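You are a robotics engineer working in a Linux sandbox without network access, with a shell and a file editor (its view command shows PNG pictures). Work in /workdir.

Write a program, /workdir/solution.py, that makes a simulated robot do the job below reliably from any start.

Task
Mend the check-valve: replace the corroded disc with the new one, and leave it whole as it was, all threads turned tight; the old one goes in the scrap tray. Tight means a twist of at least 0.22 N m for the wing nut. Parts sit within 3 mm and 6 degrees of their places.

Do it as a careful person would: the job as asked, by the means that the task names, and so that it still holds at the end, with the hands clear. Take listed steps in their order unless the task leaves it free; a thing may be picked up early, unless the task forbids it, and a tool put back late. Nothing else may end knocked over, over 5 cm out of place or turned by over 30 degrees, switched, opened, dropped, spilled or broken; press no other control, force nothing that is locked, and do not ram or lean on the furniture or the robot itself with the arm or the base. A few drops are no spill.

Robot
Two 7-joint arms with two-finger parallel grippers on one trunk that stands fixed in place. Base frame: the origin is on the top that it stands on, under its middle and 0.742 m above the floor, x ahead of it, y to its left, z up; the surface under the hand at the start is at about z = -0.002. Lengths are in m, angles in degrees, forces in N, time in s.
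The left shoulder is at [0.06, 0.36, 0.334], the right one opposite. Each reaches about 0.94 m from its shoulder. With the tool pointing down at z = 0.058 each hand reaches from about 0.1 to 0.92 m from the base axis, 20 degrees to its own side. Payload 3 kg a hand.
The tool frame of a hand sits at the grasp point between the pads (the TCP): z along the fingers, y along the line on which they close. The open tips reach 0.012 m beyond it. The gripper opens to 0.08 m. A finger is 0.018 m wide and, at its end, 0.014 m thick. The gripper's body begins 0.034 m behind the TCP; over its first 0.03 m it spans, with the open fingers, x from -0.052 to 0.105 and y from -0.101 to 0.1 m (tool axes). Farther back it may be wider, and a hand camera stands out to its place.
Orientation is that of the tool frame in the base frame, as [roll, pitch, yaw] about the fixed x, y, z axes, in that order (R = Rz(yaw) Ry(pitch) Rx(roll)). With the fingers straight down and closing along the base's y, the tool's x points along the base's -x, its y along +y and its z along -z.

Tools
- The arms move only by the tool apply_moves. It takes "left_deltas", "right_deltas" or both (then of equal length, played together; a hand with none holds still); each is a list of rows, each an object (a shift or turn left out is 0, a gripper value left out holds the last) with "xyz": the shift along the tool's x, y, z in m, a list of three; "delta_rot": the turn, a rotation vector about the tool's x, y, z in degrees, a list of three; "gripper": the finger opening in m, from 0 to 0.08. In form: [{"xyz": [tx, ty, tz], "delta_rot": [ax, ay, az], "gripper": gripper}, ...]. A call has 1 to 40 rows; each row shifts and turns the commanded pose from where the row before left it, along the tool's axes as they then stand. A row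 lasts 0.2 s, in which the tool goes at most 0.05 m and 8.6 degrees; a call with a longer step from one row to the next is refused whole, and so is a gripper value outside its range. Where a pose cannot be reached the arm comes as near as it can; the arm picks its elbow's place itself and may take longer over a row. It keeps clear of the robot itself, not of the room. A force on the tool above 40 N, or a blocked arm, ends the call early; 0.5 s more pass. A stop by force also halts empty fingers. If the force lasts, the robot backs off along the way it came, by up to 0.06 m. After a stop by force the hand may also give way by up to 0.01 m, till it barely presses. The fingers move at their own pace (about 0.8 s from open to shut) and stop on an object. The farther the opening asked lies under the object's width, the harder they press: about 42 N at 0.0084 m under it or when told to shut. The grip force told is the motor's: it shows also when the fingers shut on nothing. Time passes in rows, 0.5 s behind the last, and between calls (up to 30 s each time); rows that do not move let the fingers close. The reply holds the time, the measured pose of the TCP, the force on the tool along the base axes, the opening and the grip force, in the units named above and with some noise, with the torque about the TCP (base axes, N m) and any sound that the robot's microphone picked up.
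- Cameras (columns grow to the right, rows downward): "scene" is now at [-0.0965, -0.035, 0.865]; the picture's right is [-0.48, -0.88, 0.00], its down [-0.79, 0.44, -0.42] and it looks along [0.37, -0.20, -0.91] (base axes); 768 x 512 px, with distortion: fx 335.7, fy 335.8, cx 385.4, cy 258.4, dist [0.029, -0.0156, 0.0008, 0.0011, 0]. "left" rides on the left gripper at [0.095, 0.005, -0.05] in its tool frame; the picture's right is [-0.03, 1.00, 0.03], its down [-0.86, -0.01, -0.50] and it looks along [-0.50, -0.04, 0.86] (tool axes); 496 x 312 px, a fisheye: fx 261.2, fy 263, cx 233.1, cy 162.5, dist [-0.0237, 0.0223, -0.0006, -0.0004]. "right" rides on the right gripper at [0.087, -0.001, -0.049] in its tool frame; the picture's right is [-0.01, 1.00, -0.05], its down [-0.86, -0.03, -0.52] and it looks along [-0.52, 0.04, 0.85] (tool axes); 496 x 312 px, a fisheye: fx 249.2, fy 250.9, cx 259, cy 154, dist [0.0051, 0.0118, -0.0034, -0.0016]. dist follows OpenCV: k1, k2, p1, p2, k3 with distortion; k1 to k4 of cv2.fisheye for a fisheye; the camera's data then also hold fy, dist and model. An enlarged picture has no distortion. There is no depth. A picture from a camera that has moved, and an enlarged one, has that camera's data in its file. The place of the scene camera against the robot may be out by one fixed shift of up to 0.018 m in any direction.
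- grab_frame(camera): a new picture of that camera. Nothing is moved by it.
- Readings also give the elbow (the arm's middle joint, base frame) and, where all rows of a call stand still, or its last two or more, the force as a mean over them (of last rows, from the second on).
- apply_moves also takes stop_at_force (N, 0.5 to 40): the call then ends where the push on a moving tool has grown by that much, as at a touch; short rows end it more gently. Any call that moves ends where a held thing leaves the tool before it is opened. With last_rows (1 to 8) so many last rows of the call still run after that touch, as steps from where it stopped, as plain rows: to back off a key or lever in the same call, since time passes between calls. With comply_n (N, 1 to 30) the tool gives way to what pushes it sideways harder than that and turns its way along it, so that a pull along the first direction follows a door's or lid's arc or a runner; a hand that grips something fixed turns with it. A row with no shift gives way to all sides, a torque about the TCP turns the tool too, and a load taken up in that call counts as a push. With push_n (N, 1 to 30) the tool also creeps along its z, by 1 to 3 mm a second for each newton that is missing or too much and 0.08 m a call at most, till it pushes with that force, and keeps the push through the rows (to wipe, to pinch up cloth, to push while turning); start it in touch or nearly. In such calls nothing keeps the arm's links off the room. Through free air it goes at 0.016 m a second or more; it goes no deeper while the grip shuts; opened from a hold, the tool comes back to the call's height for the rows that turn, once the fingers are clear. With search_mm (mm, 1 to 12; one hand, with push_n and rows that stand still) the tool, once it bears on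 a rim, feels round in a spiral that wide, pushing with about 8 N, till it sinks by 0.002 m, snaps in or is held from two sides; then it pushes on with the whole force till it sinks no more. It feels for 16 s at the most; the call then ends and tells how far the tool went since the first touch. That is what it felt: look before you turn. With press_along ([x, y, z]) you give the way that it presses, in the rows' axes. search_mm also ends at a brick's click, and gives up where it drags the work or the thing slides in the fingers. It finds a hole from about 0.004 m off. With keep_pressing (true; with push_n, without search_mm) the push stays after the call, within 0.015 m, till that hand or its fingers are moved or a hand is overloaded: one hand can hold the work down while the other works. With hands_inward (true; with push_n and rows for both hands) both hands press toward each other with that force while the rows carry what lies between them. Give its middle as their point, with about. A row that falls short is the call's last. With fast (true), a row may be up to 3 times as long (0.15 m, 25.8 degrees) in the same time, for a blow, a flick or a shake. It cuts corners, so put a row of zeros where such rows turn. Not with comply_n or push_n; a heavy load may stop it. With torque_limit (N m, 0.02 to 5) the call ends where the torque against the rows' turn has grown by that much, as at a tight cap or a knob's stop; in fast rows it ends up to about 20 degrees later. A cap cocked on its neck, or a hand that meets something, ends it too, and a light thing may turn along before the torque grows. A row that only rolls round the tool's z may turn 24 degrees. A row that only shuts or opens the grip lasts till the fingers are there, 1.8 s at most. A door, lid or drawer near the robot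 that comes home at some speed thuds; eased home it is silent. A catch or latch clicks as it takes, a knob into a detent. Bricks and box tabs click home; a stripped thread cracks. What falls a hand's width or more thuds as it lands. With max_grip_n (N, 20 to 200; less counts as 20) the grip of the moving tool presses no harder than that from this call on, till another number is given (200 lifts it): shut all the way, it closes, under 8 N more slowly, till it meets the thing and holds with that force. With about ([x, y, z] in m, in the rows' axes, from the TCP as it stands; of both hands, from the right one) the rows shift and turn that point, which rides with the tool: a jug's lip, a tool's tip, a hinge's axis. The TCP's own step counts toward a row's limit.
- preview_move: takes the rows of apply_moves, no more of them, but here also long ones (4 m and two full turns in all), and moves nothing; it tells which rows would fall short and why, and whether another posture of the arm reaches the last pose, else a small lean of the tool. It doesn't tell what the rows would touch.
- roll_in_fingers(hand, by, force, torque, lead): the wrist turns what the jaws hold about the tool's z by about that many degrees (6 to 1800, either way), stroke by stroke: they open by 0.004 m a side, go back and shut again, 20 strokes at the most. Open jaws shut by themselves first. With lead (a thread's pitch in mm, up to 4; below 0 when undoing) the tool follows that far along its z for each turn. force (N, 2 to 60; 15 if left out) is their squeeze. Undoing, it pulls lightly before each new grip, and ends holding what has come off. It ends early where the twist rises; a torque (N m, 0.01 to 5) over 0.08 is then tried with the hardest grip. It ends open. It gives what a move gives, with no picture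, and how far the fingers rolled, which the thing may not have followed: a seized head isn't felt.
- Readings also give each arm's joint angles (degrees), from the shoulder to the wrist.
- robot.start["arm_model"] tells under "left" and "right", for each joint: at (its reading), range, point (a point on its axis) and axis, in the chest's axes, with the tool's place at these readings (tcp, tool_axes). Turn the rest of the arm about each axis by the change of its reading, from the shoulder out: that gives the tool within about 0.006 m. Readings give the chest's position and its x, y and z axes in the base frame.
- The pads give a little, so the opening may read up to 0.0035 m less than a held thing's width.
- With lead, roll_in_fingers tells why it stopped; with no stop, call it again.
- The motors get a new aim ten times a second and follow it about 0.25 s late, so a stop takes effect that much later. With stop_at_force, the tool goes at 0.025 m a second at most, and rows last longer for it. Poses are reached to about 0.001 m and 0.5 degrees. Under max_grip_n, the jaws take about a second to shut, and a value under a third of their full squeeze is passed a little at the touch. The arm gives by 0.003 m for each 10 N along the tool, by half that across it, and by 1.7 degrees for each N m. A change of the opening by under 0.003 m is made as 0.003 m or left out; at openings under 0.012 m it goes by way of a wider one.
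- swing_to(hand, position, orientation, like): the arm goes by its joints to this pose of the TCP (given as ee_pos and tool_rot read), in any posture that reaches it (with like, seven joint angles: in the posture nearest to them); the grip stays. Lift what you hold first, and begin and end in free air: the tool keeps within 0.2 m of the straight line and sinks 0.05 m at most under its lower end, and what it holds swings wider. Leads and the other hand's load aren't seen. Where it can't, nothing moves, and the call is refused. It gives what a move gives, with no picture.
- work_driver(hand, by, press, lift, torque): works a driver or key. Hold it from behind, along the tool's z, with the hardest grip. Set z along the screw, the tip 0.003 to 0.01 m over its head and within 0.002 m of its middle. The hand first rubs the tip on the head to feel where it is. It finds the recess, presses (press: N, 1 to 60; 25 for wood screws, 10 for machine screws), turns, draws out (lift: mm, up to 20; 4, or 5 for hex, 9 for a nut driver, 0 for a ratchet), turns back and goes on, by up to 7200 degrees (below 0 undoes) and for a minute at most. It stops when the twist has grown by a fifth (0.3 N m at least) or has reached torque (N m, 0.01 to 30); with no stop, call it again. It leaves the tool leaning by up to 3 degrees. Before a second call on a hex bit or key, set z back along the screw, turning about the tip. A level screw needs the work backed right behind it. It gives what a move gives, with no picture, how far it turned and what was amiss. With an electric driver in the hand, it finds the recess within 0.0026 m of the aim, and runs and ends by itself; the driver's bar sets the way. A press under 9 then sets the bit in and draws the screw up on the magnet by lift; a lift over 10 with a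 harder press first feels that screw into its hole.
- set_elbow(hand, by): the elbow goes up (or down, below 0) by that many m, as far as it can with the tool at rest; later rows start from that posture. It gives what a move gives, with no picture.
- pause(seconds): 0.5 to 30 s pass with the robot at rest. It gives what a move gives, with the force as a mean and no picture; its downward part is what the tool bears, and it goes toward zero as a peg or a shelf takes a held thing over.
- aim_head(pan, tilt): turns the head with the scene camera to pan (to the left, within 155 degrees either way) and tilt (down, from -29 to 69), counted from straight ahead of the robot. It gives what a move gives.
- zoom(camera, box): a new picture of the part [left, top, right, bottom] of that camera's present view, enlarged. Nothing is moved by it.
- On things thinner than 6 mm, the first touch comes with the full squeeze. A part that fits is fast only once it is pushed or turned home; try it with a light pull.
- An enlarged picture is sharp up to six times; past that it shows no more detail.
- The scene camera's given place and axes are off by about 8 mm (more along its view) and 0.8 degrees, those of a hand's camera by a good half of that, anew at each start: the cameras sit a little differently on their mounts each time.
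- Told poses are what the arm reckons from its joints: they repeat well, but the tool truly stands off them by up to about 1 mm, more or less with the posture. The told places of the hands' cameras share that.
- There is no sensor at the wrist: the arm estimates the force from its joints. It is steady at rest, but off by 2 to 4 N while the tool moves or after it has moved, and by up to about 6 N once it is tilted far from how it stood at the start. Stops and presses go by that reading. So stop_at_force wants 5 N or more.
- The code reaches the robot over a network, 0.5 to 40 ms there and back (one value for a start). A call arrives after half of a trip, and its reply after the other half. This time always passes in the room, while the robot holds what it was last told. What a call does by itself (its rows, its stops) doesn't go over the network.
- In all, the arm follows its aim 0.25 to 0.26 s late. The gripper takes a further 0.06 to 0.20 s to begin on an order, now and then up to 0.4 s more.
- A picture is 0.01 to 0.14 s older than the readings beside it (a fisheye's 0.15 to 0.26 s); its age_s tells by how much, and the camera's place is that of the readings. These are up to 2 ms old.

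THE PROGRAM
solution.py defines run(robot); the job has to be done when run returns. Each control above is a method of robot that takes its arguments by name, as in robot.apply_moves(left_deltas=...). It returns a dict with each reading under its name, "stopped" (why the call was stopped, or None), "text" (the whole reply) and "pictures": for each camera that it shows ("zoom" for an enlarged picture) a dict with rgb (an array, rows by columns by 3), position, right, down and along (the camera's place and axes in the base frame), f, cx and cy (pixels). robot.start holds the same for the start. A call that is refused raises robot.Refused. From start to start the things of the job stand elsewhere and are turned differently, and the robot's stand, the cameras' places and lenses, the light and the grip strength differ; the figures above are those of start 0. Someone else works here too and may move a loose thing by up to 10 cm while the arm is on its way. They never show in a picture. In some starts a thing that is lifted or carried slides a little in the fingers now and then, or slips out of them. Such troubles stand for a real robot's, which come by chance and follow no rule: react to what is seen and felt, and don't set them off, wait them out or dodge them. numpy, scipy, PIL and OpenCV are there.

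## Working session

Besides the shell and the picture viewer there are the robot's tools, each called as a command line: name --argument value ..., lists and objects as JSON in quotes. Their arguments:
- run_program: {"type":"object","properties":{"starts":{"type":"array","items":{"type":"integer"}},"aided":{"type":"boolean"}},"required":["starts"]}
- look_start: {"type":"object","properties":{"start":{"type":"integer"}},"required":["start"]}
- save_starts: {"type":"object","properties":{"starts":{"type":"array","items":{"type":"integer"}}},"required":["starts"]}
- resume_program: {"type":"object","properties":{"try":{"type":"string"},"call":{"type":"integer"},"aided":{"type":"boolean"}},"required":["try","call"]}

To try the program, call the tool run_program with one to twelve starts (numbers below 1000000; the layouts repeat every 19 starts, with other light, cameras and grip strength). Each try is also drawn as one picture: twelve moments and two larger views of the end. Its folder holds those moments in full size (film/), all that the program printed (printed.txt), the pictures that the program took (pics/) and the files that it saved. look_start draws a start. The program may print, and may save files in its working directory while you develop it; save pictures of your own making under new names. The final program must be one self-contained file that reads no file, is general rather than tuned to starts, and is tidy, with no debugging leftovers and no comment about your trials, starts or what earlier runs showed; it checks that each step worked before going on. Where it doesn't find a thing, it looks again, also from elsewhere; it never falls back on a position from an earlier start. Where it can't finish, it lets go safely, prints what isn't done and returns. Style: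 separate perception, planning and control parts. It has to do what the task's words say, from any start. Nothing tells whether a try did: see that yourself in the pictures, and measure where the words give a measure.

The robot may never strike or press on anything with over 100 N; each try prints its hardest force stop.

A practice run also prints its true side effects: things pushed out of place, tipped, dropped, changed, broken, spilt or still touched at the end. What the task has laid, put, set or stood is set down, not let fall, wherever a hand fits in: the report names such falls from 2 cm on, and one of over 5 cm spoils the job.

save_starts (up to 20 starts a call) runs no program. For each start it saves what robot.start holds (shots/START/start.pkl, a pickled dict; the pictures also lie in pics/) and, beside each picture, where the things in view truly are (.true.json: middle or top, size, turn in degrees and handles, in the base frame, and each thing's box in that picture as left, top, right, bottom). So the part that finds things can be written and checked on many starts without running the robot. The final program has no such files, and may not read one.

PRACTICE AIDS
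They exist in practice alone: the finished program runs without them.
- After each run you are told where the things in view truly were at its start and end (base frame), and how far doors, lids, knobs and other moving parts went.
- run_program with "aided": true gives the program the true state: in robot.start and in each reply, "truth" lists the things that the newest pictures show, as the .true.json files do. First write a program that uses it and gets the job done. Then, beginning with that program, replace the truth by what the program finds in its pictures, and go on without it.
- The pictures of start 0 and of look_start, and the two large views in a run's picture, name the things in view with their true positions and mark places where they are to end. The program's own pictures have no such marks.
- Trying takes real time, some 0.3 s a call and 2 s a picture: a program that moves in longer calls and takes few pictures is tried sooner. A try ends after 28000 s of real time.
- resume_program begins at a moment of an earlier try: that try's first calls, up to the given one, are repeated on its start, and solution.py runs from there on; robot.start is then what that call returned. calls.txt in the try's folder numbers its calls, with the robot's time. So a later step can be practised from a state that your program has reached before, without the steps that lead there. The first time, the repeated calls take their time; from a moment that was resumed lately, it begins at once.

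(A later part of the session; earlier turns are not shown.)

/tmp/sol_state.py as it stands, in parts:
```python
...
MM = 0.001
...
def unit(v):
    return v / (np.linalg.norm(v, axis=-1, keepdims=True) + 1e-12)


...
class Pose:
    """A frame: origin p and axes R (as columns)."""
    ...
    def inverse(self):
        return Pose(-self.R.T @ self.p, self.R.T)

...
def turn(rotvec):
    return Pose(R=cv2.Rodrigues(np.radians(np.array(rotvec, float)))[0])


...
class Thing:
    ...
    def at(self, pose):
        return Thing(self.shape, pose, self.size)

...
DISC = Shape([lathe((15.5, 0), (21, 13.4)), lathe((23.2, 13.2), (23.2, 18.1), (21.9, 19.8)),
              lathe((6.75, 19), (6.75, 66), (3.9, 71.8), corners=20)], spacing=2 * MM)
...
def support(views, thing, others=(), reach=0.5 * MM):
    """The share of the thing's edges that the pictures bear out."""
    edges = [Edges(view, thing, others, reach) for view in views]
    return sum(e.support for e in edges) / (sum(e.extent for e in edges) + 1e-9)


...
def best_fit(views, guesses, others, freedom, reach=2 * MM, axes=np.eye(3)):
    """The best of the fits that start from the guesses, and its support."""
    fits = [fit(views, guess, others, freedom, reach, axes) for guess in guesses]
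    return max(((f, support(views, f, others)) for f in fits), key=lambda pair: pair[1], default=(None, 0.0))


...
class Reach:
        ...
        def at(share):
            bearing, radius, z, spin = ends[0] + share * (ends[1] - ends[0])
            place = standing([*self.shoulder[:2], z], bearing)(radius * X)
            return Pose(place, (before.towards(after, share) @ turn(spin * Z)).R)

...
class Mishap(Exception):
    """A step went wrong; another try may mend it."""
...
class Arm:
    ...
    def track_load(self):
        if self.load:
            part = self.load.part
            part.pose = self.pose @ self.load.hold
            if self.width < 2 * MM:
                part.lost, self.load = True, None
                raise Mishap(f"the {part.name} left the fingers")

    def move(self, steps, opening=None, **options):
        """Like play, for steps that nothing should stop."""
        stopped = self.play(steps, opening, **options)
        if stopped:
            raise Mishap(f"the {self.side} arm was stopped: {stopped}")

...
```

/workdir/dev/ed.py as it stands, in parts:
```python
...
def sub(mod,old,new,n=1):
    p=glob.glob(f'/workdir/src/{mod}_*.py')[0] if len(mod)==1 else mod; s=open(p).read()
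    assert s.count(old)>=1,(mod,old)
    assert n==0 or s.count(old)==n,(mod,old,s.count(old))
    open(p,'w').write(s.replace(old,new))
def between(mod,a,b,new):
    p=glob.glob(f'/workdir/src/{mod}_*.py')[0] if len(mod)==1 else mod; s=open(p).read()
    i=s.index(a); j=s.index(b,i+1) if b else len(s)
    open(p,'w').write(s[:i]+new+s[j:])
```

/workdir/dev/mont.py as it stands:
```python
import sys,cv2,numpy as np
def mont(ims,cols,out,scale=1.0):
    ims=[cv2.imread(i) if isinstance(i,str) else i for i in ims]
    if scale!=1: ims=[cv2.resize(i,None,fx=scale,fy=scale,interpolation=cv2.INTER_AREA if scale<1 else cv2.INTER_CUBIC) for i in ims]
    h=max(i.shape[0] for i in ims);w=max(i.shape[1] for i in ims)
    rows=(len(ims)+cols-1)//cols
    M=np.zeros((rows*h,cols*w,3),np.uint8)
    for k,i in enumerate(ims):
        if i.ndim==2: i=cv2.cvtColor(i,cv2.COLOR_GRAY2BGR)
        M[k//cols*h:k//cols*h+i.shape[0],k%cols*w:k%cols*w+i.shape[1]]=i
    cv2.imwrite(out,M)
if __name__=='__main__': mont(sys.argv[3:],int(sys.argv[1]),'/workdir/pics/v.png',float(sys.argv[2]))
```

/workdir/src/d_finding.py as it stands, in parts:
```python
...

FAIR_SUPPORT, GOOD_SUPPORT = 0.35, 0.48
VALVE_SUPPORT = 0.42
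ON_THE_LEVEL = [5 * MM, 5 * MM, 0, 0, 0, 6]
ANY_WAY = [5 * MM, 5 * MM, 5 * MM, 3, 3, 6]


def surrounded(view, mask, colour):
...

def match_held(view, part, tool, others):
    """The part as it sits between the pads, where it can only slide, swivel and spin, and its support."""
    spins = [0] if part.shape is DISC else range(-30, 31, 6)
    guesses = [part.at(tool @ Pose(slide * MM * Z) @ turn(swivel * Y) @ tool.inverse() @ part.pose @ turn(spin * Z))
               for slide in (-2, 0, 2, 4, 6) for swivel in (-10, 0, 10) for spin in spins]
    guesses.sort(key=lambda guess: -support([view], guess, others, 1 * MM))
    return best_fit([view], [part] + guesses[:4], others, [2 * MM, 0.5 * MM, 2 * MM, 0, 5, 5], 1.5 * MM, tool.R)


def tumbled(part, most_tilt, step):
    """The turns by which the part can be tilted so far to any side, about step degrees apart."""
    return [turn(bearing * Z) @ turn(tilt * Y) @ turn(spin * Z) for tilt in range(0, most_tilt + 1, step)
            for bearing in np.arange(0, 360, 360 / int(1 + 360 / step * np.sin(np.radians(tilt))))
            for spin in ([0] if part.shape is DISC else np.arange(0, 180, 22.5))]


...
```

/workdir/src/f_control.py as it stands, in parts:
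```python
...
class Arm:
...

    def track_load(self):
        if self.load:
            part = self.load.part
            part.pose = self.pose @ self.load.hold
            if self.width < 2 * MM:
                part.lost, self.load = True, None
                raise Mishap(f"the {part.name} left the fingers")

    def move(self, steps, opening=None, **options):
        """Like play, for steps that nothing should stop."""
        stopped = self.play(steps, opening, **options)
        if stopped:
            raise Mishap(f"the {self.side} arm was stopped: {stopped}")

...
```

```bash
cd /workdir && cat dev/build.py && ls dev && cat dev/drop.py && cat dev/state.py && cat dev/replay.py && cat dev/ed.py && cat dev/log.sh && ls runs | tail -30
```

```text
"""python3 dev/build.py [final | key=value ...]"""
import sys,glob
def source():
    parts=[]
    for i,f in enumerate(sorted(glob.glob('/workdir/src/*.py'))):
        s=open(f).read()
        if i: s=s.split('\n',1)[1]
        parts.append(s.strip('\n'))
    return '\n\n\n'.join(parts)+'\n'
def dev(cfg):
    suf=open('/workdir/dev/suffix.py').read().replace('#CFG#',f'_CFG.update({cfg!r})')
    if cfg.get('extra'): suf=suf.replace('#EXTRA#',open(cfg['extra']).read())
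    return source()+suf
if __name__=='__main__':
    a=sys.argv[1:]
    if a==['final']: s=source()
    else:
        cfg=dict(x.split('=',1) for x in a)
        if 'upto' in cfg: cfg['upto']=int(cfg['upto'])
        s=dev(cfg)
    compile(s,'solution.py','exec'); open('/workdir/solution.py','w').write(s); print(len(source().split('\n')),'lines')
ba.py
base.py
body.pkl
build.py
calls.py
drop.py
ed.py
log.sh
mfit.py
mont.py
off13.npy
oldgrip.py
phead.py
pics.py
probe.py
replay.py
show.py
slips.py
state.py
suffix.py
t1.py
t2.py
t3.py
t4.py
t5.py
t6.py
t7.py
tnone.py
tones.py
tplan.py
tprobe.py
trand.py
tseq.py
tsight.py
vis.py
# forced drops: drop=name:nth travel with that load:share of the route[,...]
_DROPS = [d.split(':') for d in _CFG.get('drop', '').split(',') if d]; _CNT = {}
def _bt(arm, goal, *a):
    if arm.load and len(_R.log) > int(_CFG.get('after', _CFG['upto'])):
        n = arm.load.part.name; _CNT[n] = _CNT.get(n, 0) + 1
        seat = flat_distance(goal.p, arm.load.part.seat.p) < .02 and flat_distance(goal.p, arm.pose.p) > .02; _CNT['s' + n] = _CNT.get('s' + n, 0) + seat
        for name, k, share in _DROPS:
            if name in n and (k == str(_CNT[n]) or seat and k == f"s{_CNT['s' + n]}"): _R.cut = (float(share), arm.width + 0.012)
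_hook(Planner, 'route', before=lambda *a, **k: None)
_hook(Arm, 'travel', before=_bt)
if _CFG.get('compat'):
    _tug = Arm.tug
    def _oldtug(a):
        if len(_R.log) > _R.upto: return _tug(a)
        a.aim = a.aim.shifted(3.5 * MM * Z); return a.pose.p[2] - a.aim.p[2] > -2.2 * MM
    Arm.tug = _oldtug
"""state(run, stop) -> (module, job, views) after an offline replay"""
import sys,pickle,glob,io,contextlib,importlib.util
sys.path.insert(0,'/workdir/dev')
from build import dev
class Fake:
    class Refused(Exception): pass
open('/tmp/extra_state.py','w').write("_J=[];_V=[]\n_hook(Job,'__init__',lambda r,j,*a:_J.append(j))\n_hook(View,'__init__',lambda r,v,*a:_V.append(v))\n")
def state(run,stop=None,**cfg):
    open('/tmp/sol_state.py','w').write(dev({'extra':'/tmp/extra_state.py','stop':stop,**cfg}))
    spec=importlib.util.spec_from_file_location('sol_state','/tmp/sol_state.py'); m=importlib.util.module_from_spec(spec); spec.loader.exec_module(m)
    with contextlib.redirect_stdout(io.StringIO()):
        m.run(Fake,pickle.load(open(glob.glob(f'/workdir/runs/{run}*')[0]+'/log.pkl','rb')),10**6,'/workdir/pics/rp')
    return m,m._J[0],m._V
"""python3 dev/replay.py RUNDIR : replays the logged replies through the current source; overlays in /workdir/pics/rp"""
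import sys,pickle,os,glob; sys.path.insert(0,'/workdir/dev')
from build import dev
class Fake:
    class Refused(Exception): pass
os.makedirs('/workdir/pics/rp',exist_ok=True); os.system('rm -f /workdir/pics/rp/*')
cfg=dict(x.split('=',1) for x in sys.argv[2:])
import tempfile; D=tempfile.mkdtemp(); open(D+'/sol_dev.py','w').write(dev(cfg)); sys.path.insert(0,D); import sol_dev
sol_dev.run(Fake,pickle.load(open(glob.glob(f'/workdir/runs/{sys.argv[1]}*')[0]+'/log.pkl','rb')),10**6,'/workdir/pics/rp')
import glob
def sub(mod,old,new,n=1):
    p=glob.glob(f'/workdir/src/{mod}_*.py')[0] if len(mod)==1 else mod; s=open(p).read()
    assert s.count(old)>=1,(mod,old)
    assert n==0 or s.count(old)==n,(mod,old,s.count(old))
    open(p,'w').write(s.replace(old,new))
def between(mod,a,b,new):
    p=glob.glob(f'/workdir/src/{mod}_*.py')[0] if len(mod)==1 else mod; s=open(p).read()
    i=s.index(a); j=s.index(b,i+1) if b else len(s)
    open(p,'w').write(s[:i]+new+s[j:])
#!/bin/bash
# dev/log.sh RUNPREFIX a b : debug lines of calls a..b
f=$(ls -d /workdir/runs/$1* | head -1); [ -f $f/debug.txt ] && f=$f/debug.txt || f=$f/printed.txt
awk -v a=$2 -v b=$3 '{ if (match($0,/\[[0-9]+\]/) && RSTART<6) n=substr($0,RSTART+1,RLENGTH-2)+0; if (n>=a && n<=b && $0 !~ /^ *$/) print }' $f | sed 's/array//g; s/the force on the tool changed.*/touch/; s/apply_moves //; s/ | assumed.* #/ #/; s/  */ /g' | cut -c1-${4:-200}
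064_start77
064_start78
064_start79
064_start80
064_start81
064_start82
065_start77
066_start77
067_start77
068_start77
069_start77
070_start77
071_start66
072_start65
073_start65
074_start65
075_start66
076_start83
076_start84
076_start85
076_start86
076_start87
076_start88
076_start89
076_start90
076_start91
076_start92
076_start93
076_start94
077_start89
```

```bash
cd /workdir && cat dev/suffix.py && cat dev/calls.py && cat dev/pics.py && cat dev/slips.py
```

```text
# ======== DEV ONLY ========
import pickle as _pk, traceback as _tb, time as _time, os as _os
np.set_printoptions(precision=1, suppress=True, linewidth=200)
_real_run = run
import io as _io, builtins as _bi
_OUT = _io.StringIO()
def print(*a): _bi.print(*a, file=_OUT)
_CFG = dict(stop=None, replay=None, upto=0)
#CFG#
class _Stop(BaseException): pass
class _Rec:
    def __init__(s, robot, replay=None, upto=0):
        s._r = robot; s.Refused = robot.Refused; s.log = []; s.old = replay; s.upto = upto
        s.start = replay[0][2] if replay else robot.start
        s.log.append(('start', {}, s.start)); s.truth = {}; s.clock = 0; s.cut = None
    def __getattr__(s, name):
        def call(**k):
            n = len(s.log); cut = None
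            if name == 'apply_moves' and s.cut:
                cut, s.cut = s.cut, None; key = [x for x in k if 'deltas' in x][0]; rows = k[key]
                d = np.cumsum([np.linalg.norm(x.get('xyz', [0])) for x in rows]); i = int(np.searchsorted(d, cut[0] * d[-1]))
                rows = rows[:i + 2]; rows[i]['gripper'] = cut[1]; k[key] = rows + [{}, {}, {'gripper': 0.}]
            if s.old and n <= s.upto:
                if n >= len(s.old) or s.old[n][0] != name: raise _Stop(f'replay diverged at {n}: {name} vs {s.old[n][0] if n < len(s.old) else None}')
                r = s.old[n][2]
            else:
                try: r = getattr(s._r, name)(**k)
                except s.Refused as e: r = {'refused': str(e)}
                if cut: r = dict(s._r.apply_moves(**{key: [{'gripper': 0.}]})); r['stopped'] = 'forced drop'
            s.log.append((name, k, r))
            if 'refused' in r: print('   REFUSED', name, r['refused']); raise s.Refused(r['refused'])
            s.clock = r.get('clock', s.clock)
            if r.get('truth'): s.truth = r['truth']
            ex = [l for l in r.get('text', '').split('\n') if not l.startswith(('left_', 'right_', 'chest', 'head', 'clock', 'left joints', 'right joints'))]
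            if name != 'zoom' and (r.get('stopped') or any('reach' in l or 'sound' in l or 'hear' in l or 'clear' in l for l in ex)): print(f'   [{n}] {name}', ' '.join(ex).replace('; the commanded pose', ';')[:200])
            return r
        return call
_R = None; _IMS = []; _MIS = []
def _err(name, t):
    T = _R.truth['things'] if isinstance(_R.truth, dict) and _R.truth else _R.truth
    c = [x for x in T if name in x['name'] and 'centre' in x]
    if not c or t is None: return ''
    x = min(c, key=lambda x: np.linalg.norm(np.array(x['centre']) - t.middle))
    return f"err {(t.middle - x['centre']) * 1e3} yaw {wrap(t.pose.yaw - x['yaw'], 180):.1f} tilt {t.pose.tilt:.1f}/{x['tilt']}"
def _over(v, things, others=(), text=''):
    im = np.ascontiguousarray((255 * (v.rgb[:, :, ::-1] / 255.) ** 0.7).astype(np.uint8))
    for k, t in enumerate(things):
        if t is None: continue
        i, o = t.shape.edges_seen_from(t.local(v.pose.p)); P = t.placed(t.shape.points[i]); sh = v.shows(P, [x for x in others if x is not t])
        for x, y in v.project(P[sh]): cv2.circle(im, (int(round(x)), int(round(y))), 2, [(0, 255, 255), (255, 255, 0), (255, 0, 255), (0, 255, 0)][k % 4], -1)
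    text = f'{len(_IMS)} [{len(_R.log) - 1}] {text}'
    cv2.putText(im, text, (3, 20), 0, .7, (0, 0, 0), 4); cv2.putText(im, text, (3, 20), 0, .7, (255, 255, 255), 2)
    _IMS.append(im); return f'#{len(_IMS) - 1}'
def _hook(owner, name, after=None, before=None):
    d = globals() if owner is None else None
    f = d.get(name) if d else getattr(owner, name, None)
    if f is None: return
    def g(*a, **k):
        if before: before(*a, **k)
        r = f(*a, **k)
        try:
            if after: after(r, *a, **k)
        except Exception as e: print('hook', name, repr(e))
        return r
    if d: d[name] = g
    else: setattr(owner, name, g)
def _p(*a): print(f'[{len(_R.log) - 1}] {_R.clock:.0f}s', *a)
def _d(t): return 'None' if t is None else f'{t.pose.p * 1e3} yaw {t.pose.yaw:.1f}'
_hook(None, 'match_part', lambda r, v, part, others, *a, **k: _p('match', part.name, _d(r[0]), f'sup {r[1]:.2f}', _err(part.name, r[0]), _over(v, [r[0]], others, f'{part.name} {r[1]:.2f}')))
_hook(None, 'match_on_stud', lambda r, vs, part, others: _p('stud', f'h {(r[0].pose.p[2] - part.seat.p[2]) * 1e3:.2f} (was {part.over_seat * 1e3:.2f}) yaw {wrap(r[0].pose.yaw - part.seat.yaw, 180):.0f} dyaw {wrap(r[0].pose.yaw - part.pose.yaw, 180):.0f}', f'sup {r[1]:.2f}', _err(part.name, r[0]), _over(vs[-1], [r[0]], others, f'stud {r[1]:.2f}')))
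def _held(r, v, part, tool, others, *a):
    if r[0] is None: return _p('held', part.name, 'none', _over(v, [], others, 'held'))
    g = part.grip; _p('held', part.name, 'shift', (r[0].pose(g) - part.pose(g)) @ tool.R * 1e3, 'turn', part.pose.R @ part.pose.rotvec_to(r[0].pose) @ tool.R, f'sup {r[1]:.2f}', _err(part.name, r[0]), '| assumed', _err(part.name, part), _over(v, [r[0]], others, f'held {r[1]:.2f}'))
_hook(None, 'match_held', _held)
_hook(None, 'calibrate', lambda r, vs, *a: _p('calib', _d(r), r and f'size {r.size:.4f}', 'cam', vs[0].camera.error.p * 1e3, Pose().rotvec_to(vs[0].camera.error), r and [f'{support([v], r):.2f}' + _over(v, [r]) for v in vs]))
_hook(None, 'find_leaflet', lambda r, v, *a: _p('leaflet', _d(r), r and r.shape.corners.max(0)[1] * 2, _err('valve leaflet', r), _over(v[0], [r])))
_hook(None, 'find_tray', lambda r, v, w: _p('tray', _d(r), r and r.shape.corners.max(0) * 2e3, _err('scrap tray', r), _over(v[-1], [r], w.things(w.tray))))
_hook(None, 'vacant', lambda r, v, pl, rad, o: _p('bare', r, pl * 1e3, _over(v, [Thing(Shape([lathe((rad, 0), (rad, .001))], scale=1), Pose(pl))], (), f'bare {r}')))
_hook(Job, 'preview', lambda v, j, t, rad: rad > .5 and _p('tray seen', f'{support([v], j.world.tray, j.world.things(j.world.tray), 3 * MM):.2f}', _err('scrap tray', j.world.tray), _over(v, [j.world.tray])))
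_hook(None, 'sightings', lambda r, vs, part, *a: _p('sightings', part.name, [x * 1e3 for x in r[:4]], [_over(v, [Thing(Shape([block(*[(-3, 3)] * 3)]), Pose(x)) for x in r[:4]], (), 'sight') for v in vs[:3]]))
_hook(None, 'match_anyhow', lambda r, vs, part, place, others: _p('anyhow', part.name, _d(r[0]), f'sup {r[1]:.2f}', _err(part.name, r[0]), [_over(v, [r[0]], others, f'any {r[1]:.2f}') for v in vs]))
_hook(Arm, 'lower', lambda r, a, g, *x, **k: _p(f'lowered, left {(a.pose.p[2] - g.p[2]) * 1e3:.1f}', 'F', a.reading('ft_force')))
_hook(Arm, 'feel_in', lambda r, a: _p('felt', (a.load.part.pose.p - a.load.part.seat.p) * 1e3, 'F', a.reading('ft_force'), _err(a.load.part.name, a.load.part)))
_hook(Arm, 'tug', lambda r, a: (r or a.load or a.pose.p[2] - a.aim.p[2] > -.003) and _p('tug', r, f'dz {(a.pose.p[2] - a.aim.p[2]) * 1e3:.1f}', 'F', a.reading('ft_force'), a.load and _err(a.load.part.name, a.load.part)))
_hook(Job, 'stroke', lambda r, j, nut, way, *a, **k: _p('twist', way, round(j.arm.planner.reach.spin(j.arm.pose)), f'dz {(j.arm.pose.p[2] - j.arm.aim.p[2]) * 1e3:.1f} h {nut.over_seat * 1e3:.1f} w {j.arm.width * 1e3:.1f} F', j.arm.reading('ft_force'), 'T', j.arm.reading('torque')[2], _err('wing nut', nut)))
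for _n in ('survey', 'take_off', 'put_aside', 'scrap', 'put_in', 'screw_on', 'tighten', 'free_hand'):
    _hook(Job, _n, before=lambda j, *a, _n=_n, **k: _p('==', _n, getattr(a[0], 'name', '') if a else '', j.arm.side))
def _mi(self, *a): Exception.__init__(self, *a); _p('MISHAP', *a); _MIS.append(f'[{len(_R.log) - 1}] {a[0]}'[:110])
Mishap.__init__ = _mi
def _map(r, m, views, w):
    H = m.heights - m.corner[2]; im = np.zeros(H.shape + (3,), np.uint8); im[H > .01] = 128; im[H > .1] = 255
    for t in w.things(): im.reshape(-1, 3)[t.distance(m.cells + [0, 0, .003]) < .002] = (0, 0, 255)
    _IMS.append(cv2.resize(im[::-1, ::-1], (496, 496), interpolation=cv2.INTER_NEAREST))
_hook(BenchMap, '__init__', _map)
def _stop(*a, **k): raise _Stop('asked')
if _CFG["stop"]: _hook(Job, _CFG["stop"], lambda *a, **k: (len(_R.log) > _R.upto or _R.upto > 9999) and _stop())
if _CFG.get('last'): _hook(Arm, 'look', lambda *a, **k: len(_R.log) > int(_CFG['last']) and _stop())
_arr = Arm.arrive
def _arrive(s, steps, opening=None):
    if _R.old and len(_R.log) <= _R.upto:
        s.move([steps[-1]], opening)
        while len(_R.old[len(_R.log) - 1][1].get(s.side + '_deltas', [])) == 40 and np.any([r['xyz'] + r['delta_rot'] for r in _R.old[len(_R.log) - 1][1][s.side + '_deltas'][-2:]]): s.move([steps[-1]])
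        if not s.pose.near(steps[-1], 1.5 * MM, 1): s.aim = s.pose
        return not ('approached as far' in s.reply['text'] and not s.pose.near(steps[-1], 8 * MM, 4))
    return _arr(s, steps, opening)
Arm.arrive = _arrive
#EXTRA#
def run(robot, replay=None, upto=0, out='.'):
    global _R
    if _CFG['replay']: replay = _pk.load(open(_CFG['replay'], 'rb')); upto = _CFG['upto']
    if _CFG.get('splice') and out == '.': replay[upto] = (*replay[upto][:2], {**robot.start, **({_CFG['splice'] + '_gripper_width': 0., _CFG['splice'] + '_grip_force': 40., 'stopped': 'spliced'} if _CFG['splice'] != '1' else {})}); _bi.print(robot.start['stopped'], [x for x in robot.start.get('truth') or [] if 'corroded' in str(x)][:1])
    _R = _Rec(robot, replay, upto); t0 = _time.time(); c0 = _time.process_time()
    try: _real_run(_R)
    except _Stop as e: print('stop:', e)
    except Exception: print(_tb.format_exc()); _bi.print(_tb.format_exc()[-900:])
    for i, im in enumerate(_IMS): cv2.imwrite(f'{out}/ov{i:03d}.jpg', im)
    if out != '.': return _bi.print(_OUT.getvalue())
    _pk.dump(_R.log, open('log.pkl', 'wb')); open('debug.txt', 'w').write(_OUT.getvalue())
    _bi.print('\n'.join([m for m in _MIS if int(m[1:m.index(']')]) >= upto][:10] + [l[:150] for l in _OUT.getvalue().split('\n') if l.startswith(('Stopped', 'The valve', 'Not done', 'stop:'))]))
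    _bi.print(f'calls {len(_R.log)} clock {_R.clock:.0f} real {_time.time() - t0:.0f} cpu {_time.process_time() - c0:.0f}')
import sys,pickle,glob
L=pickle.load(open(glob.glob(f'/workdir/runs/{sys.argv[1]}*')[0]+'/log.pkl','rb'))
a,b=(int(sys.argv[2]),int(sys.argv[3])) if len(sys.argv)>3 else (0,len(L))
for i,(n,k,r) in list(enumerate(L))[a:b+1]:
    if n=='zoom' or 'clock' not in r: print(i,n,k); continue
    h=k.get('hand') or ('right' if 'right_deltas' in k else 'left')
    print(i,n[:5],h[0],len(k.get(h+'_deltas',[])),{x:y for x,y in k.items() if 'deltas' not in x} or '',r['clock'],r[h+'_ee_pos'],r[h+'_tool_rot'],'J',[round(x) for x in r[h+'_joint angles']],'E',[round(x,2) for x in r[h+'_elbow']],'F',r[h+'_ft_force'],'T',r[h+'_torque'][2],'w',r[h+'_gripper_width'],r['stopped'] or '')
"""python3 dev/pics.py RUN a b [width cols] : montage of the program's pictures of calls a..b"""
import glob,cv2,sys
sys.path.insert(0,'/workdir/dev')
from mont import mont
d=glob.glob(f'/workdir/runs/{sys.argv[1]}*')[0]; a,b=int(sys.argv[2]),int(sys.argv[3]); w=int(sys.argv[4]) if len(sys.argv)>4 else 250; cols=int(sys.argv[5]) if len(sys.argv)>5 else 6
calls=[l.split() for l in open(d+'/calls.txt') if 'zoom' in l]
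pics=sorted(glob.glob(d+'/pics/*_zoom.png')); ims=[]
for c,p in zip(calls[-len(pics):],pics):
    if a<=int(c[0])<=b:
        im=cv2.imread(p); im=cv2.resize(im,(w,int(w*im.shape[0]/im.shape[1])),interpolation=cv2.INTER_AREA)
        cv2.putText(im,c[0],(4,16),0,0.55,(0,255,255),2); ims.append(im)
mont(ims,cols,'/workdir/pics/v.png'); print(len(ims))
import pickle,glob,sys,numpy as np
np.set_printoptions(precision=3,suppress=True)
for pat in sys.argv[1:]:
  for d in sorted(glob.glob(f'/workdir/runs/{pat}*')):
    try: L=pickle.load(open(d+'/log.pkl','rb'))
    except Exception: continue
    for i,(n,k,r) in enumerate(L):
        if r.get('stopped') and 'left the tool' in r['stopped']:
            side='left' if 'left_deltas' in k else 'right'
            j=max(j for j in range(i) if L[j][0]=='apply_moves' and any(x.get('gripper')==0 for x in L[j][1].get(side+'_deltas',[])))
            p=[x for x in L[:i] if x[0]=='apply_moves'][-1][2]
            print(d[-11:],i,r['stopped'][:18],'of',len(k[side+'_deltas']),'w',p[side+'_gripper_width'],'grasp at',np.array(L[j][2][side+'_ee_pos']),'call from',np.array(p[side+'_ee_pos']),'to',np.array(r[side+'_ee_pos']),f"dt {r['clock']-L[j][2]['clock']:.1f}")
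```

```bash
cd /workdir && python3 dev/calls.py 076_start91 136 156; echo ------; python3 dev/calls.py 076_start90 138 170; ls runs/077_start89 | head; cat runs/077_start89/printed.txt | tail -30
```

```text
------
calls.txt
debug.txt
film
film.png
log.pkl
ov000.jpg
ov001.jpg
ov002.jpg
ov003.jpg
ov004.jpg
stop: asked
calls 235 clock 558 real 582 cpu 28Traceback (most recent call last):
  File "/workdir/dev/calls.py", line 2, in <module>
    L=pickle.load(open(glob.glob(f'/workdir/runs/{sys.argv[1]}*')[0]+'/log.pkl','rb'))
                  ~~~~^^^^^^^^^^^^^^^^^^^^^^^^^^^^^^^^^^^^^^^^^^^^^^^^^^^^^^^^^^^^^^^
FileNotFoundError: [Errno 2] No such file or directory: '/workdir/runs/076_start91/log.pkl'
Traceback (most recent call last):
  File "/workdir/dev/calls.py", line 2, in <module>
    L=pickle.load(open(glob.glob(f'/workdir/runs/{sys.argv[1]}*')[0]+'/log.pkl','rb'))
                  ~~~~^^^^^^^^^^^^^^^^^^^^^^^^^^^^^^^^^^^^^^^^^^^^^^^^^^^^^^^^^^^^^^^
FileNotFoundError: [Errno 2] No such file or directory: '/workdir/runs/076_start90/log.pkl'
```

```bash
cd /workdir && ls runs/076_start91 && sed -n 136,158p runs/076_start91/calls.txt | cut -c1-220; echo -----; sed -n 138,172p runs/076_start90/calls.txt | cut -c1-220; python3 dev/slips.py 0
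```

```text
calls.txt
film
film.png
pics
printed.txt
solution.py
136 334.5 s apply_moves
137 336.0 s apply_moves
138 336.0 s zoom
139 340.9 s apply_moves
140 340.9 s zoom
141 343.6 s apply_moves
142 345.3 s apply_moves
143 346.3 s apply_moves
144 348.0 s apply_moves
145 348.1 s zoom
146 352.3 s apply_moves
147 353.6 s apply_moves
148 357.4 s apply_moves
149 357.5 s zoom
150 361.6 s apply_moves
151 361.7 s zoom
152 365.3 s apply_moves
153 365.3 s zoom
154 374.1 s apply_moves
155 374.1 s zoom
156 375.5 s set_elbow
157 383.6 s apply_moves
158 383.6 s zoom
-----
138 333.7 s zoom
139 336.3 s apply_moves
140 337.6 s apply_moves
141 338.5 s apply_moves
142 340.4 s apply_moves
143 340.4 s zoom
144 345.4 s apply_moves
145 345.4 s zoom
146 347.6 s apply_moves
147 347.6 s zoom
148 350.0 s apply_moves
149 351.2 s apply_moves
150 351.2 s zoom
151 355.2 s apply_moves
152 355.2 s zoom
153 359.8 s apply_moves
154 359.8 s zoom
155 362.9 s apply_moves
156 362.9 s zoom
157 365.1 s apply_moves
158 365.1 s zoom
159 367.9 s apply_moves
160 369.2 s apply_moves
161 369.2 s zoom
162 376.8 s apply_moves
163 376.8 s zoom
164 381.5 s apply_moves
165 381.5 s zoom
166 382.1 s zoom
167 383.0 s zoom
168 384.1 s zoom
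169 385.2 s zoom
170 386.2 s zoom
171 387.2 s zoom
172 388.2 s zoom
014_start13 70 stopped in row 4 ( of 6 w 0.0153 grasp at [ 0.386 -0.307  0.098] call from [ 0.386 -0.307  0.099] to [ 0.387 -0.306  0.13 ] dt 3.6
019_start27 164 stopped in row 3 ( of 17 w 0.0281 grasp at [0.502 0.126 0.024] call from [0.502 0.125 0.05 ] to [0.502 0.125 0.137] dt 2.9
020_start30 72 stopped in row 7 ( of 14 w 0.0159 grasp at [ 0.363 -0.24   0.097] call from [ 0.362 -0.24   0.125] to [ 0.351 -0.14   0.126] dt 6.4
020_start30 95 stopped in row 15  of 17 w 0.0336 grasp at [ 0.262 -0.116  0.005] call from [ 0.262 -0.117  0.03 ] to [ 0.29  -0.092  0.062] dt 5.9
020_start30 205 stopped in row 5 ( of 18 w 0.0297 grasp at [0.227 0.042 0.023] call from [0.227 0.042 0.048] to [ 0.273 -0.003  0.139] dt 3.4
020_start31 120 stopped in row 7 ( of 7 w 0.0287 grasp at [ 0.353 -0.281  0.092] call from [ 0.353 -0.281  0.092] to [ 0.353 -0.281  0.137] dt 1.6
021_start31 132 stopped in row 6 ( of 29 w 0.0284 grasp at [ 0.352 -0.282  0.094] call from [ 0.187 -0.084  0.113] to [ 0.191 -0.084  0.273] dt 12.3
/032_start9 133 stopped in row 3 ( of 5 w 0.0563 grasp at [ 0.264 -0.245  0.043] call from [ 0.264 -0.245  0.043] to [ 0.266 -0.243  0.056] dt 1.0
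034_start39 65 stopped in row 9 ( of 12 w 0.0158 grasp at [ 0.359 -0.216  0.097] call from [ 0.359 -0.217  0.127] to [ 0.332 -0.081  0.127] dt 6.9
034_start39 141 stopped in row 7 ( of 11 w 0.0132 grasp at [ 0.351 -0.272  0.089] call from [ 0.351 -0.272  0.149] to [ 0.342 -0.418  0.17 ] dt 4.4
034_start39 216 stopped in row 4 ( of 25 w 0.0132 grasp at [0.369 0.062 0.029] call from [0.369 0.061 0.054] to [0.369 0.062 0.124] dt 3.2
037_start52 181 stopped in row 5 ( of 5 w 0.0278 grasp at [ 0.186 -0.028  0.025] call from [ 0.186 -0.028  0.025] to [ 0.187 -0.028  0.05 ] dt 1.8
037_start52 203 stopped in row 5 ( of 5 w 0.0278 grasp at [ 0.187 -0.028  0.026] call from [ 0.187 -0.028  0.026] to [ 0.187 -0.028  0.051] dt 1.5
037_start54 174 stopped in row 5 ( of 5 w 0.0134 grasp at [ 0.39  -0.117  0.065] call from [ 0.39  -0.117  0.065] to [ 0.39  -0.116  0.09 ] dt 1.3
037_start54 226 stopped in row 3 ( of 19 w 0.0297 grasp at [0.353 0.021 0.03 ] call from [0.353 0.021 0.056] to [0.353 0.021 0.142] dt 3.1
037_start55 132 stopped in row 8 ( of 15 w 0.0139 grasp at [ 0.352 -0.318  0.088] call from [ 0.352 -0.317  0.118] to [ 0.259 -0.116  0.139] dt 7.5
038_start55 204 stopped in row 5 ( of 13 w 0.0277 grasp at [ 0.435 -0.084  0.021] call from [ 0.435 -0.085  0.046] to [ 0.42  -0.134  0.132] dt 3.6
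039_start47 177 stopped in row 4 ( of 18 w 0.0291 grasp at [0.354 0.167 0.021] call from [0.353 0.167 0.047] to [0.367 0.141 0.134] dt 3.5
039_start48 164 stopped in row 5 ( of 9 w 0.0132 grasp at [ 0.341 -0.282  0.086] call from [ 0.341 -0.282  0.086] to [ 0.341 -0.282  0.128] dt 1.3
041_start76 204 stopped in row 5 ( of 5 w 0.0291 grasp at [0.369 0.005 0.032] call from [0.369 0.005 0.032] to [0.369 0.005 0.057] dt 1.2
041_start76 239 stopped in row 3 ( of 15 w 0.0156 grasp at [0.258 0.066 0.013] call from [0.258 0.066 0.038] to [0.258 0.066 0.117] dt 3.0
060_start67 121 stopped in row 5 ( of 5 w 0.0157 grasp at [ 0.337 -0.338  0.093] call from [ 0.336 -0.338  0.097] to [ 0.336 -0.338  0.122] dt 4.6
060_start67 136 stopped in row 4 ( of 5 w 0.0148 grasp at [ 0.336 -0.338  0.093] call from [ 0.336 -0.338  0.1  ] to [ 0.335 -0.337  0.125] dt 5.3
060_start72 193 stopped in row 3 ( of 15 w 0.029 grasp at [0.402 0.08  0.024] call from [0.403 0.079 0.049] to [0.403 0.079 0.136] dt 3.0
066_start77 168 stopped in row 8 ( of 1 w 0.0135 grasp at [ 0.352 -0.273  0.088] call from [ 0.352 -0.273  0.088] to [ 0.352 -0.273  0.148] dt -5.1
067_start77 168 stopped in row 8 ( of 3 w 0.0135 grasp at [ 0.352 -0.273  0.088] call from [ 0.352 -0.273  0.088] to [ 0.352 -0.273  0.148] dt -5.1
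070_start77 168 stopped in row 8 ( of 1 w 0.0135 grasp at [ 0.352 -0.273  0.088] call from [ 0.352 -0.273  0.088] to [ 0.352 -0.273  0.148] dt -5.1
```

```bash
cd /workdir && python3 dev/build.py last=149
```

```text
1850 lines
```

run_program --starts '[90,91]' --aided true

```text
start 90: the program ran to its end; ended at 343 s after 149 calls; force stops 0; side effects: none; picture: runs/078_start90/film.png
truly, at the start (base frame, m): new disc middle [0.454, -0.182, 0.03], turned -79.0 degrees; valve bonnet middle [0.367, -0.239, 0.083], turned -89.0 degrees; wing nut middle [0.366, -0.185, 0.085], turned -165.0 degrees; wing nut middle [0.368, -0.293, 0.085], turned -32.0 degrees; scrap tray top [0.314, -0.415, 0.0], turned -109.0 degrees; valve leaflet middle [0.588, -0.147, 0.121], turned -85.0 degrees; scrap tray middle [0.314, -0.415, 0.01], turned -109.0 degrees; clamping nut middle [0.364, -0.637, 0.004], turned -99.0 degrees; clamping nut middle [0.297, -0.652, 0.004], turned -111.0 degrees; channel plate middle [0.363, -0.768, 0.012], turned -88.0 degrees; channel plate middle [0.461, -0.803, 0.012], turned -92.0 degrees
truly, at the end (base frame, m): new disc middle [0.454, -0.182, 0.03], turned -79.0 degrees; valve bonnet middle [0.398, -0.07, 0.017], turned -90.0 degrees; wing nut middle [0.296, -0.059, 0.007], turned 163.0 degrees; wing nut middle [0.227, -0.14, 0.007], turned 158.0 degrees; corroded disc middle [0.367, -0.239, 0.056], turned -89.0 degrees; scrap tray top [0.314, -0.415, 0.0], turned -109.0 degrees; valve leaflet middle [0.588, -0.147, 0.121], turned -85.0 degrees; cap nut middle [0.364, 0.247, 0.027], turned -53.0 degrees; scrap tray middle [0.314, -0.415, 0.01], turned -109.0 degrees; copper ring middle [0.275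, 0.282, 0.015], turned -51.0 degrees; ring peg middle [0.275, 0.282, 0.007], turned -51.0 degrees; nozzle middle [0.413, 0.357, 0.025], turned -82.0 degrees
stop: asked
calls 150 clock 343 real 290 cpu 21

start 91: the program ran to its end; ended at 360 s after 150 calls; force stops 0; side effects: nv bonnet is still touched; picture: runs/078_start91/film.png
truly, at the start (base frame, m): new disc middle [0.166, -0.073, 0.028], turned 167.0 degrees; valve bonnet middle [0.363, -0.201, 0.083], turned -84.0 degrees; wing nut middle [0.357, -0.145, 0.085], turned -25.0 degrees; wing nut middle [0.369, -0.257, 0.086], turned -73.0 degrees; scrap tray top [0.383, -0.441, -0.003], turned -105.0 degrees; scrap tray middle [0.383, -0.441, 0.008], turned -105.0 degrees; clamping nut middle [0.401, -0.604, 0.001], turned -59.0 degrees; clamping nut middle [0.311, -0.608, 0.001], turned -56.0 degrees; valve leaflet middle [0.585, -0.306, 0.124], turned -88.0 degrees; channel plate middle [0.392, -0.758, 0.009], turned -84.0 degrees; plate rest middle [0.373, -0.764, 0.0], turned -108.0 degrees; channel plate middle [0.253, -0.758, 0.009], turned -88.0 degrees; channel plate middle [0.321, -0.788, 0.009], turned -87.0 degrees; cap nut middle [0.358, 0.262, 0.021], turned -27.0 degrees; channel plate middle [0.487, -0.78, 0.009], turned -102.0 degrees
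truly, at the end (base frame, m): new disc middle [0.166, -0.073, 0.028], turned 167.0 degrees; valve bonnet middle [0.523, 0.089, 0.039], turned -84.0 degrees; wing nut middle [0.293, -0.022, 0.004], turned 175.0 degrees; wing nut middle [0.363, 0.089, 0.004], turned 169.0 degrees; corroded disc middle [0.363, -0.201, 0.055], turned -84.0 degrees; scrap tray top [0.383, -0.441, -0.003], turned -105.0 degrees; cap nut middle [0.358, 0.262, 0.021], turned -27.0 degrees; copper ring middle [0.232, 0.331, 0.01], turned -25.0 degrees; ring peg middle [0.232, 0.331, 0.003], turned -25.0 degrees; nozzle middle [0.33, 0.436, 0.022], turned -89.0 degrees; valve leaflet middle [0.585, -0.306, 0.124], turned -88.0 degrees
stop: asked
calls 151 clock 360 real 291 cpu 18
```

```bash
cd /workdir && for s in 90 91; do paste <(sed -n 132,150p runs/076_start$s/calls.txt) <(sed -n 132,150p runs/078_start$s/calls.txt); echo; done; python3 dev/calls.py 078_start90 139 149 | cut -c1-200; python3 dev/calls.py 078_start91 139 149 | cut -c1-200; python3 dev/pics.py 076_start90 143 163 300 5
```

```text
132 319.1 s zoom	132 316.8 s apply_moves
133 323.2 s apply_moves	133 318.3 s apply_moves
134 324.3 s apply_moves	134 318.3 s zoom
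135 326.0 s apply_moves	135 323.0 s apply_moves
136 326.0 s zoom	136 323.0 s zoom
137 333.7 s apply_moves	137 325.6 s apply_moves
138 333.7 s zoom	138 327.4 s apply_moves
139 336.3 s apply_moves	139 328.3 s apply_moves
140 337.6 s apply_moves	140 330.2 s apply_moves
141 338.5 s apply_moves	141 330.2 s zoom
142 340.4 s apply_moves	142 333.8 s apply_moves
143 340.4 s zoom	143 333.8 s zoom
144 345.4 s apply_moves	144 336.1 s apply_moves
145 345.4 s zoom	145 336.1 s zoom
146 347.6 s apply_moves	146 339.8 s apply_moves
147 347.6 s zoom	147 340.9 s apply_moves
148 350.0 s apply_moves	148 342.8 s apply_moves
149 351.2 s apply_moves	149 342.8 s zoom
150 351.2 s zoom	

132 326.7 s zoom	132 329.0 s apply_moves
133 328.9 s apply_moves	133 329.0 s zoom
134 328.9 s zoom	134 331.2 s apply_moves
135 333.3 s apply_moves	135 331.2 s zoom
136 334.5 s apply_moves	136 335.2 s apply_moves
137 336.0 s apply_moves	137 336.4 s apply_moves
138 336.0 s zoom	138 338.1 s apply_moves
139 340.9 s apply_moves	139 338.1 s zoom
140 340.9 s zoom	140 343.0 s apply_moves
141 343.6 s apply_moves	141 343.0 s zoom
142 345.3 s apply_moves	142 345.7 s apply_moves
143 346.3 s apply_moves	143 348.4 s apply_moves
144 348.0 s apply_moves	144 349.3 s apply_moves
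145 348.1 s zoom	145 352.0 s apply_moves
146 352.3 s apply_moves	146 352.0 s zoom
147 353.6 s apply_moves	147 357.3 s apply_moves
148 357.4 s apply_moves	148 357.3 s zoom
149 357.5 s zoom	149 359.5 s apply_moves
150 361.6 s apply_moves	150 359.5 s zoom

139 apply l 2 {'max_grip_n': 200} 328.3 [0.366, -0.2389, 0.0909] [-180.0, 0.0, 76.0] J [71, 40, -10, 98, 9, 43, -46] E [0.16, 0.11, 0.52] F [-0.3, -1.1, 0.5] T -0.03 w 0.027 
140 apply l 7  330.2 [0.3655, -0.2385, 0.1363] [-180.0, 0.0, 76.0] J [72, 35, -10, 98, 8, 47, -46] E [0.15, 0.13, 0.54] F [0.8, -0.5, -5.2] T -0.08 w 0.027 
141 zoom {'camera': 'left', 'box': [35, 83, 386, 312]}
142 apply l 11  333.8 [0.3969, -0.0693, 0.109] [-179.9, 0.4, 75.9] J [64, 21, -12, 128, 9, 32, -59] E [0.16, 0.2, 0.6] F [-0.8, -0.9, -3.4] T -0.04 w 0.027 
143 zoom {'camera': 'left', 'box': [110, 0, 350, 239]}
144 apply l 8  336.1 [0.3964, -0.0696, 0.0495] [-179.9, 0.4, 75.9] J [64, 29, -11, 127, 13, 25, -62] E [0.17, 0.16, 0.57] F [-0.8, 1.0, -4.2] T 0.0 w 0.027 
145 zoom {'camera': 'left', 'box': [36, 84, 385, 312]}
146 apply l 37 {'stop_at_force': 6} 339.8 [0.397, -0.0698, 0.0251] [180.0, -0.1, 75.4] J [63, 33, -10, 126, 13, 23, -62] E [0.18, 0.15, 0.56] F [-0.9, -0.4, -1.6] T -0.03 w 0.027 stopped in row 13 (le
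147 apply l 2  340.9 [0.397, -0.0698, 0.0251] [180.0, -0.1, 75.4] J [63, 33, -10, 126, 13, 23, -62] E [0.18, 0.15, 0.56] F [-0.7, -0.5, 0.8] T -0.04 w 0.0428 
148 apply l 7  342.8 [0.3966, -0.0699, 0.0647] [180.0, -0.1, 75.4] J [64, 27, -11, 127, 11, 27, -60] E [0.17, 0.17, 0.58] F [0.9, -0.3, -1.5] T -0.12 w 0.0428 
149 zoom {'camera': 'left', 'box': [65, 30, 374, 312]}
139 zoom {'camera': 'left', 'box': [169, 170, 318, 312]}
140 apply l 20  343.0 [0.3627, -0.201, 0.1271] [179.9, -0.1, 66.0] J [79, 32, -19, 107, 14, 43, -61] E [0.13, 0.14, 0.56] F [0.2, 2.4, 0.2] T 0.03 w 0.0432 
141 zoom {'camera': 'left', 'box': [88, 71, 396, 312]}
142 apply l 10 {'stop_at_force': 10} 345.7 [0.3629, -0.2018, 0.0915] [179.9, -0.1, 66.0] J [78, 36, -17, 107, 15, 40, -62] E [0.14, 0.12, 0.54] F [-0.6, -1.5, 3.1] T -0.06 w 0.0432 
143 apply l 2 {'max_grip_n': 20} 348.4 [0.3629, -0.2015, 0.0913] [-179.8, -0.2, 66.0] J [79, 36, -18, 106, 16, 40, -63] E [0.13, 0.12, 0.54] F [-1.1, -1.7, 2.2] T 0.12 w 0.029 
144 apply l 2 {'max_grip_n': 200} 349.3 [0.3629, -0.2015, 0.0913] [-179.8, -0.2, 66.0] J [79, 36, -18, 107, 16, 40, -63] E [0.13, 0.12, 0.54] F [-0.9, -2.3, 2.2] T 0.09 w 0.029 
145 apply l 7  352.0 [0.3629, -0.2013, 0.1374] [-179.8, -0.2, 66.0] J [79, 31, -19, 107, 14, 44, -61] E [0.13, 0.14, 0.56] F [-0.5, -1.1, -3.6] T 0.01 w 0.029 
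146 zoom {'camera': 'left', 'box': [74, 117, 417, 312]}
147 apply l 19  357.3 [0.5233, 0.0893, 0.1077] [-179.5, 0.2, 66.0] J [60, 22, -28, 129, 20, 33, -98] E [0.19, 0.22, 0.6] F [-1.5, 0.1, -1.3] T 0.1 w 0.029 
148 zoom {'camera': 'left', 'box': [121, 37, 356, 272]}
149 apply l 8  359.5 [0.5229, 0.0889, 0.0473] [-179.5, 0.2, 66.0] J [56, 31, -23, 127, 27, 27, -103] E [0.21, 0.19, 0.57] F [-0.8, -1.6, -1.7] T 0.17 w 0.029 
10
```

View /workdir/pics/v.png

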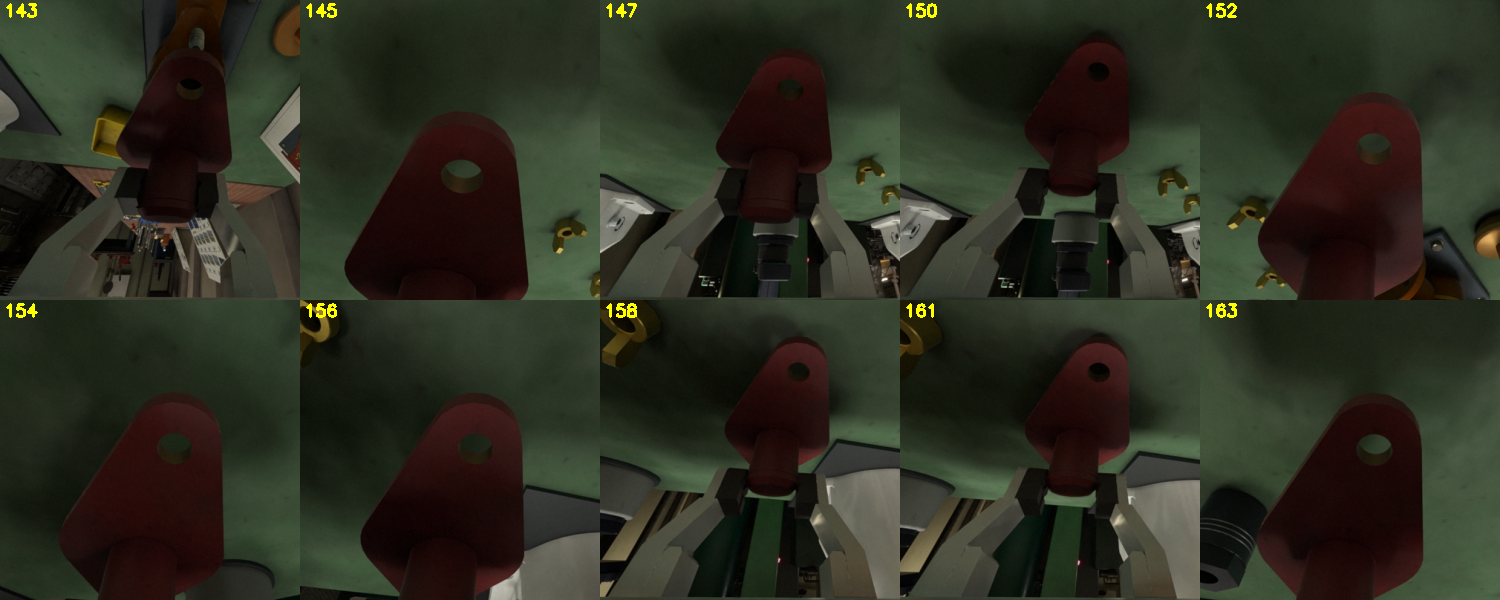

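```bash
cd /workdir/dev && cat > /tmp/e1.py <<'EOF'
from ed import *
between('d','def match_held(','def tumbled(','''def match_held(view, part, tool, others):
    """The part as it sits between the pads, where it can only slide, swivel and spin, and its support."""
    spins = [0] if part.shape is DISC else range(-30, 31, 6)
    hold, downward, match = tool.inverse() @ part.pose, unit(-Z @ tool.R * [1, 0, 1]), part
    for slides, swivels in ((range(-2, 7, 2), (-10, 0, 10)), (range(-12, 25, 2), range(-30, 31, 10))):
        guesses = [part.at(tool @ Pose(slide * MM * downward) @ turn(swivel * Y) @ hold @ turn(spin * Z))
                   for slide, swivel, spin in itertools.product(slides, swivels, spins)]
        guesses.sort(key=lambda guess: -support([view], guess, others, 1 * MM))
        match, share = best_fit([view], [match] + guesses[:4], others, IN_THE_GRIP, 1.5 * MM, tool.R)
        if share > SURE_SUPPORT:
            break
    return match, share


''')
sub('d','FAIR_SUPPORT, GOOD_SUPPORT = 0.35, 0.48','FAIR_SUPPORT, GOOD_SUPPORT, SURE_SUPPORT = 0.35, 0.48, 0.6')
sub('d','''ANY_WAY = [5 * MM, 5 * MM, 5 * MM, 3, 3, 6]
''','''ANY_WAY = [5 * MM, 5 * MM, 5 * MM, 3, 3, 6]
IN_THE_GRIP = [2 * MM, 0.5 * MM, 2 * MM, 0, 5, 5]
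''')
between('f','    def track_load(','    def move(','''    def track_load(self):
        """Moves the load with the hand. One that is gone without having stopped the move fell before it began."""
        if self.load:
            part, gone = self.load.part, self.width < 2 * MM
            if self.reply["stopped"] or not gone:
                part.pose = self.pose @ self.load.hold
            if gone:
                part.lost, self.load = True, None
                raise Mishap(f"the {part.name} left the fingers")

''')
EOF
python3 /tmp/e1.py 2>&1 || PYTHONPATH=. python3 /tmp/e1.py; cd ..; grep -h " held " runs/0[4-7]*/debug.txt | awk '{for(i=1;i<=NF;i++) if($i=="sup") print $4,$(i+1)}' | sort | awk '{a[$1]=a[$1]" "$2; n[$1]++} END{for(k in a){split(a[k],v," "); print k,n[k],v[1],v[int(n[k]*.02)+1],v[int(n[k]*.1)+1],v[int(n[k]*.25)+1],v[int(n[k]/2)],v[n[k]]}}'; ls runs/076_start90/pics | sed -n 1,8p; cat runs/076_start90/pics/$(ls runs/076_start90/pics | grep zoom.json | head -1)
```

```text
Traceback (most recent call last):
  File "/tmp/e1.py", line 1, in <module>
    from ed import *
ModuleNotFoundError: No module named 'ed'
corroded 79 0.54 0.55 0.60 0.63 0.66 0.78
new 66 0.50 0.64 0.75 0.78 0.81 0.91
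wing 195 0.72 0.74 0.78 0.80 0.82 0.87
bonnet 96 0.63 0.67 0.72 0.74 0.77 0.83
000_left.json
000_left.png
000_right.json
000_right.png
000_scene.json
000_scene.png
006_zoom.json
006_zoom.png
{"position": [0.3338, -0.0386, 0.4014], "right": [0.9932, 0.1141, 0.023], "down": [0.0915, -0.8878, 0.4511], "along": [0.0719, -0.4459, -0.8922], "f": 231.9, "cx": 249.9, "cy": 253.0, "age_s": 0.197}
```

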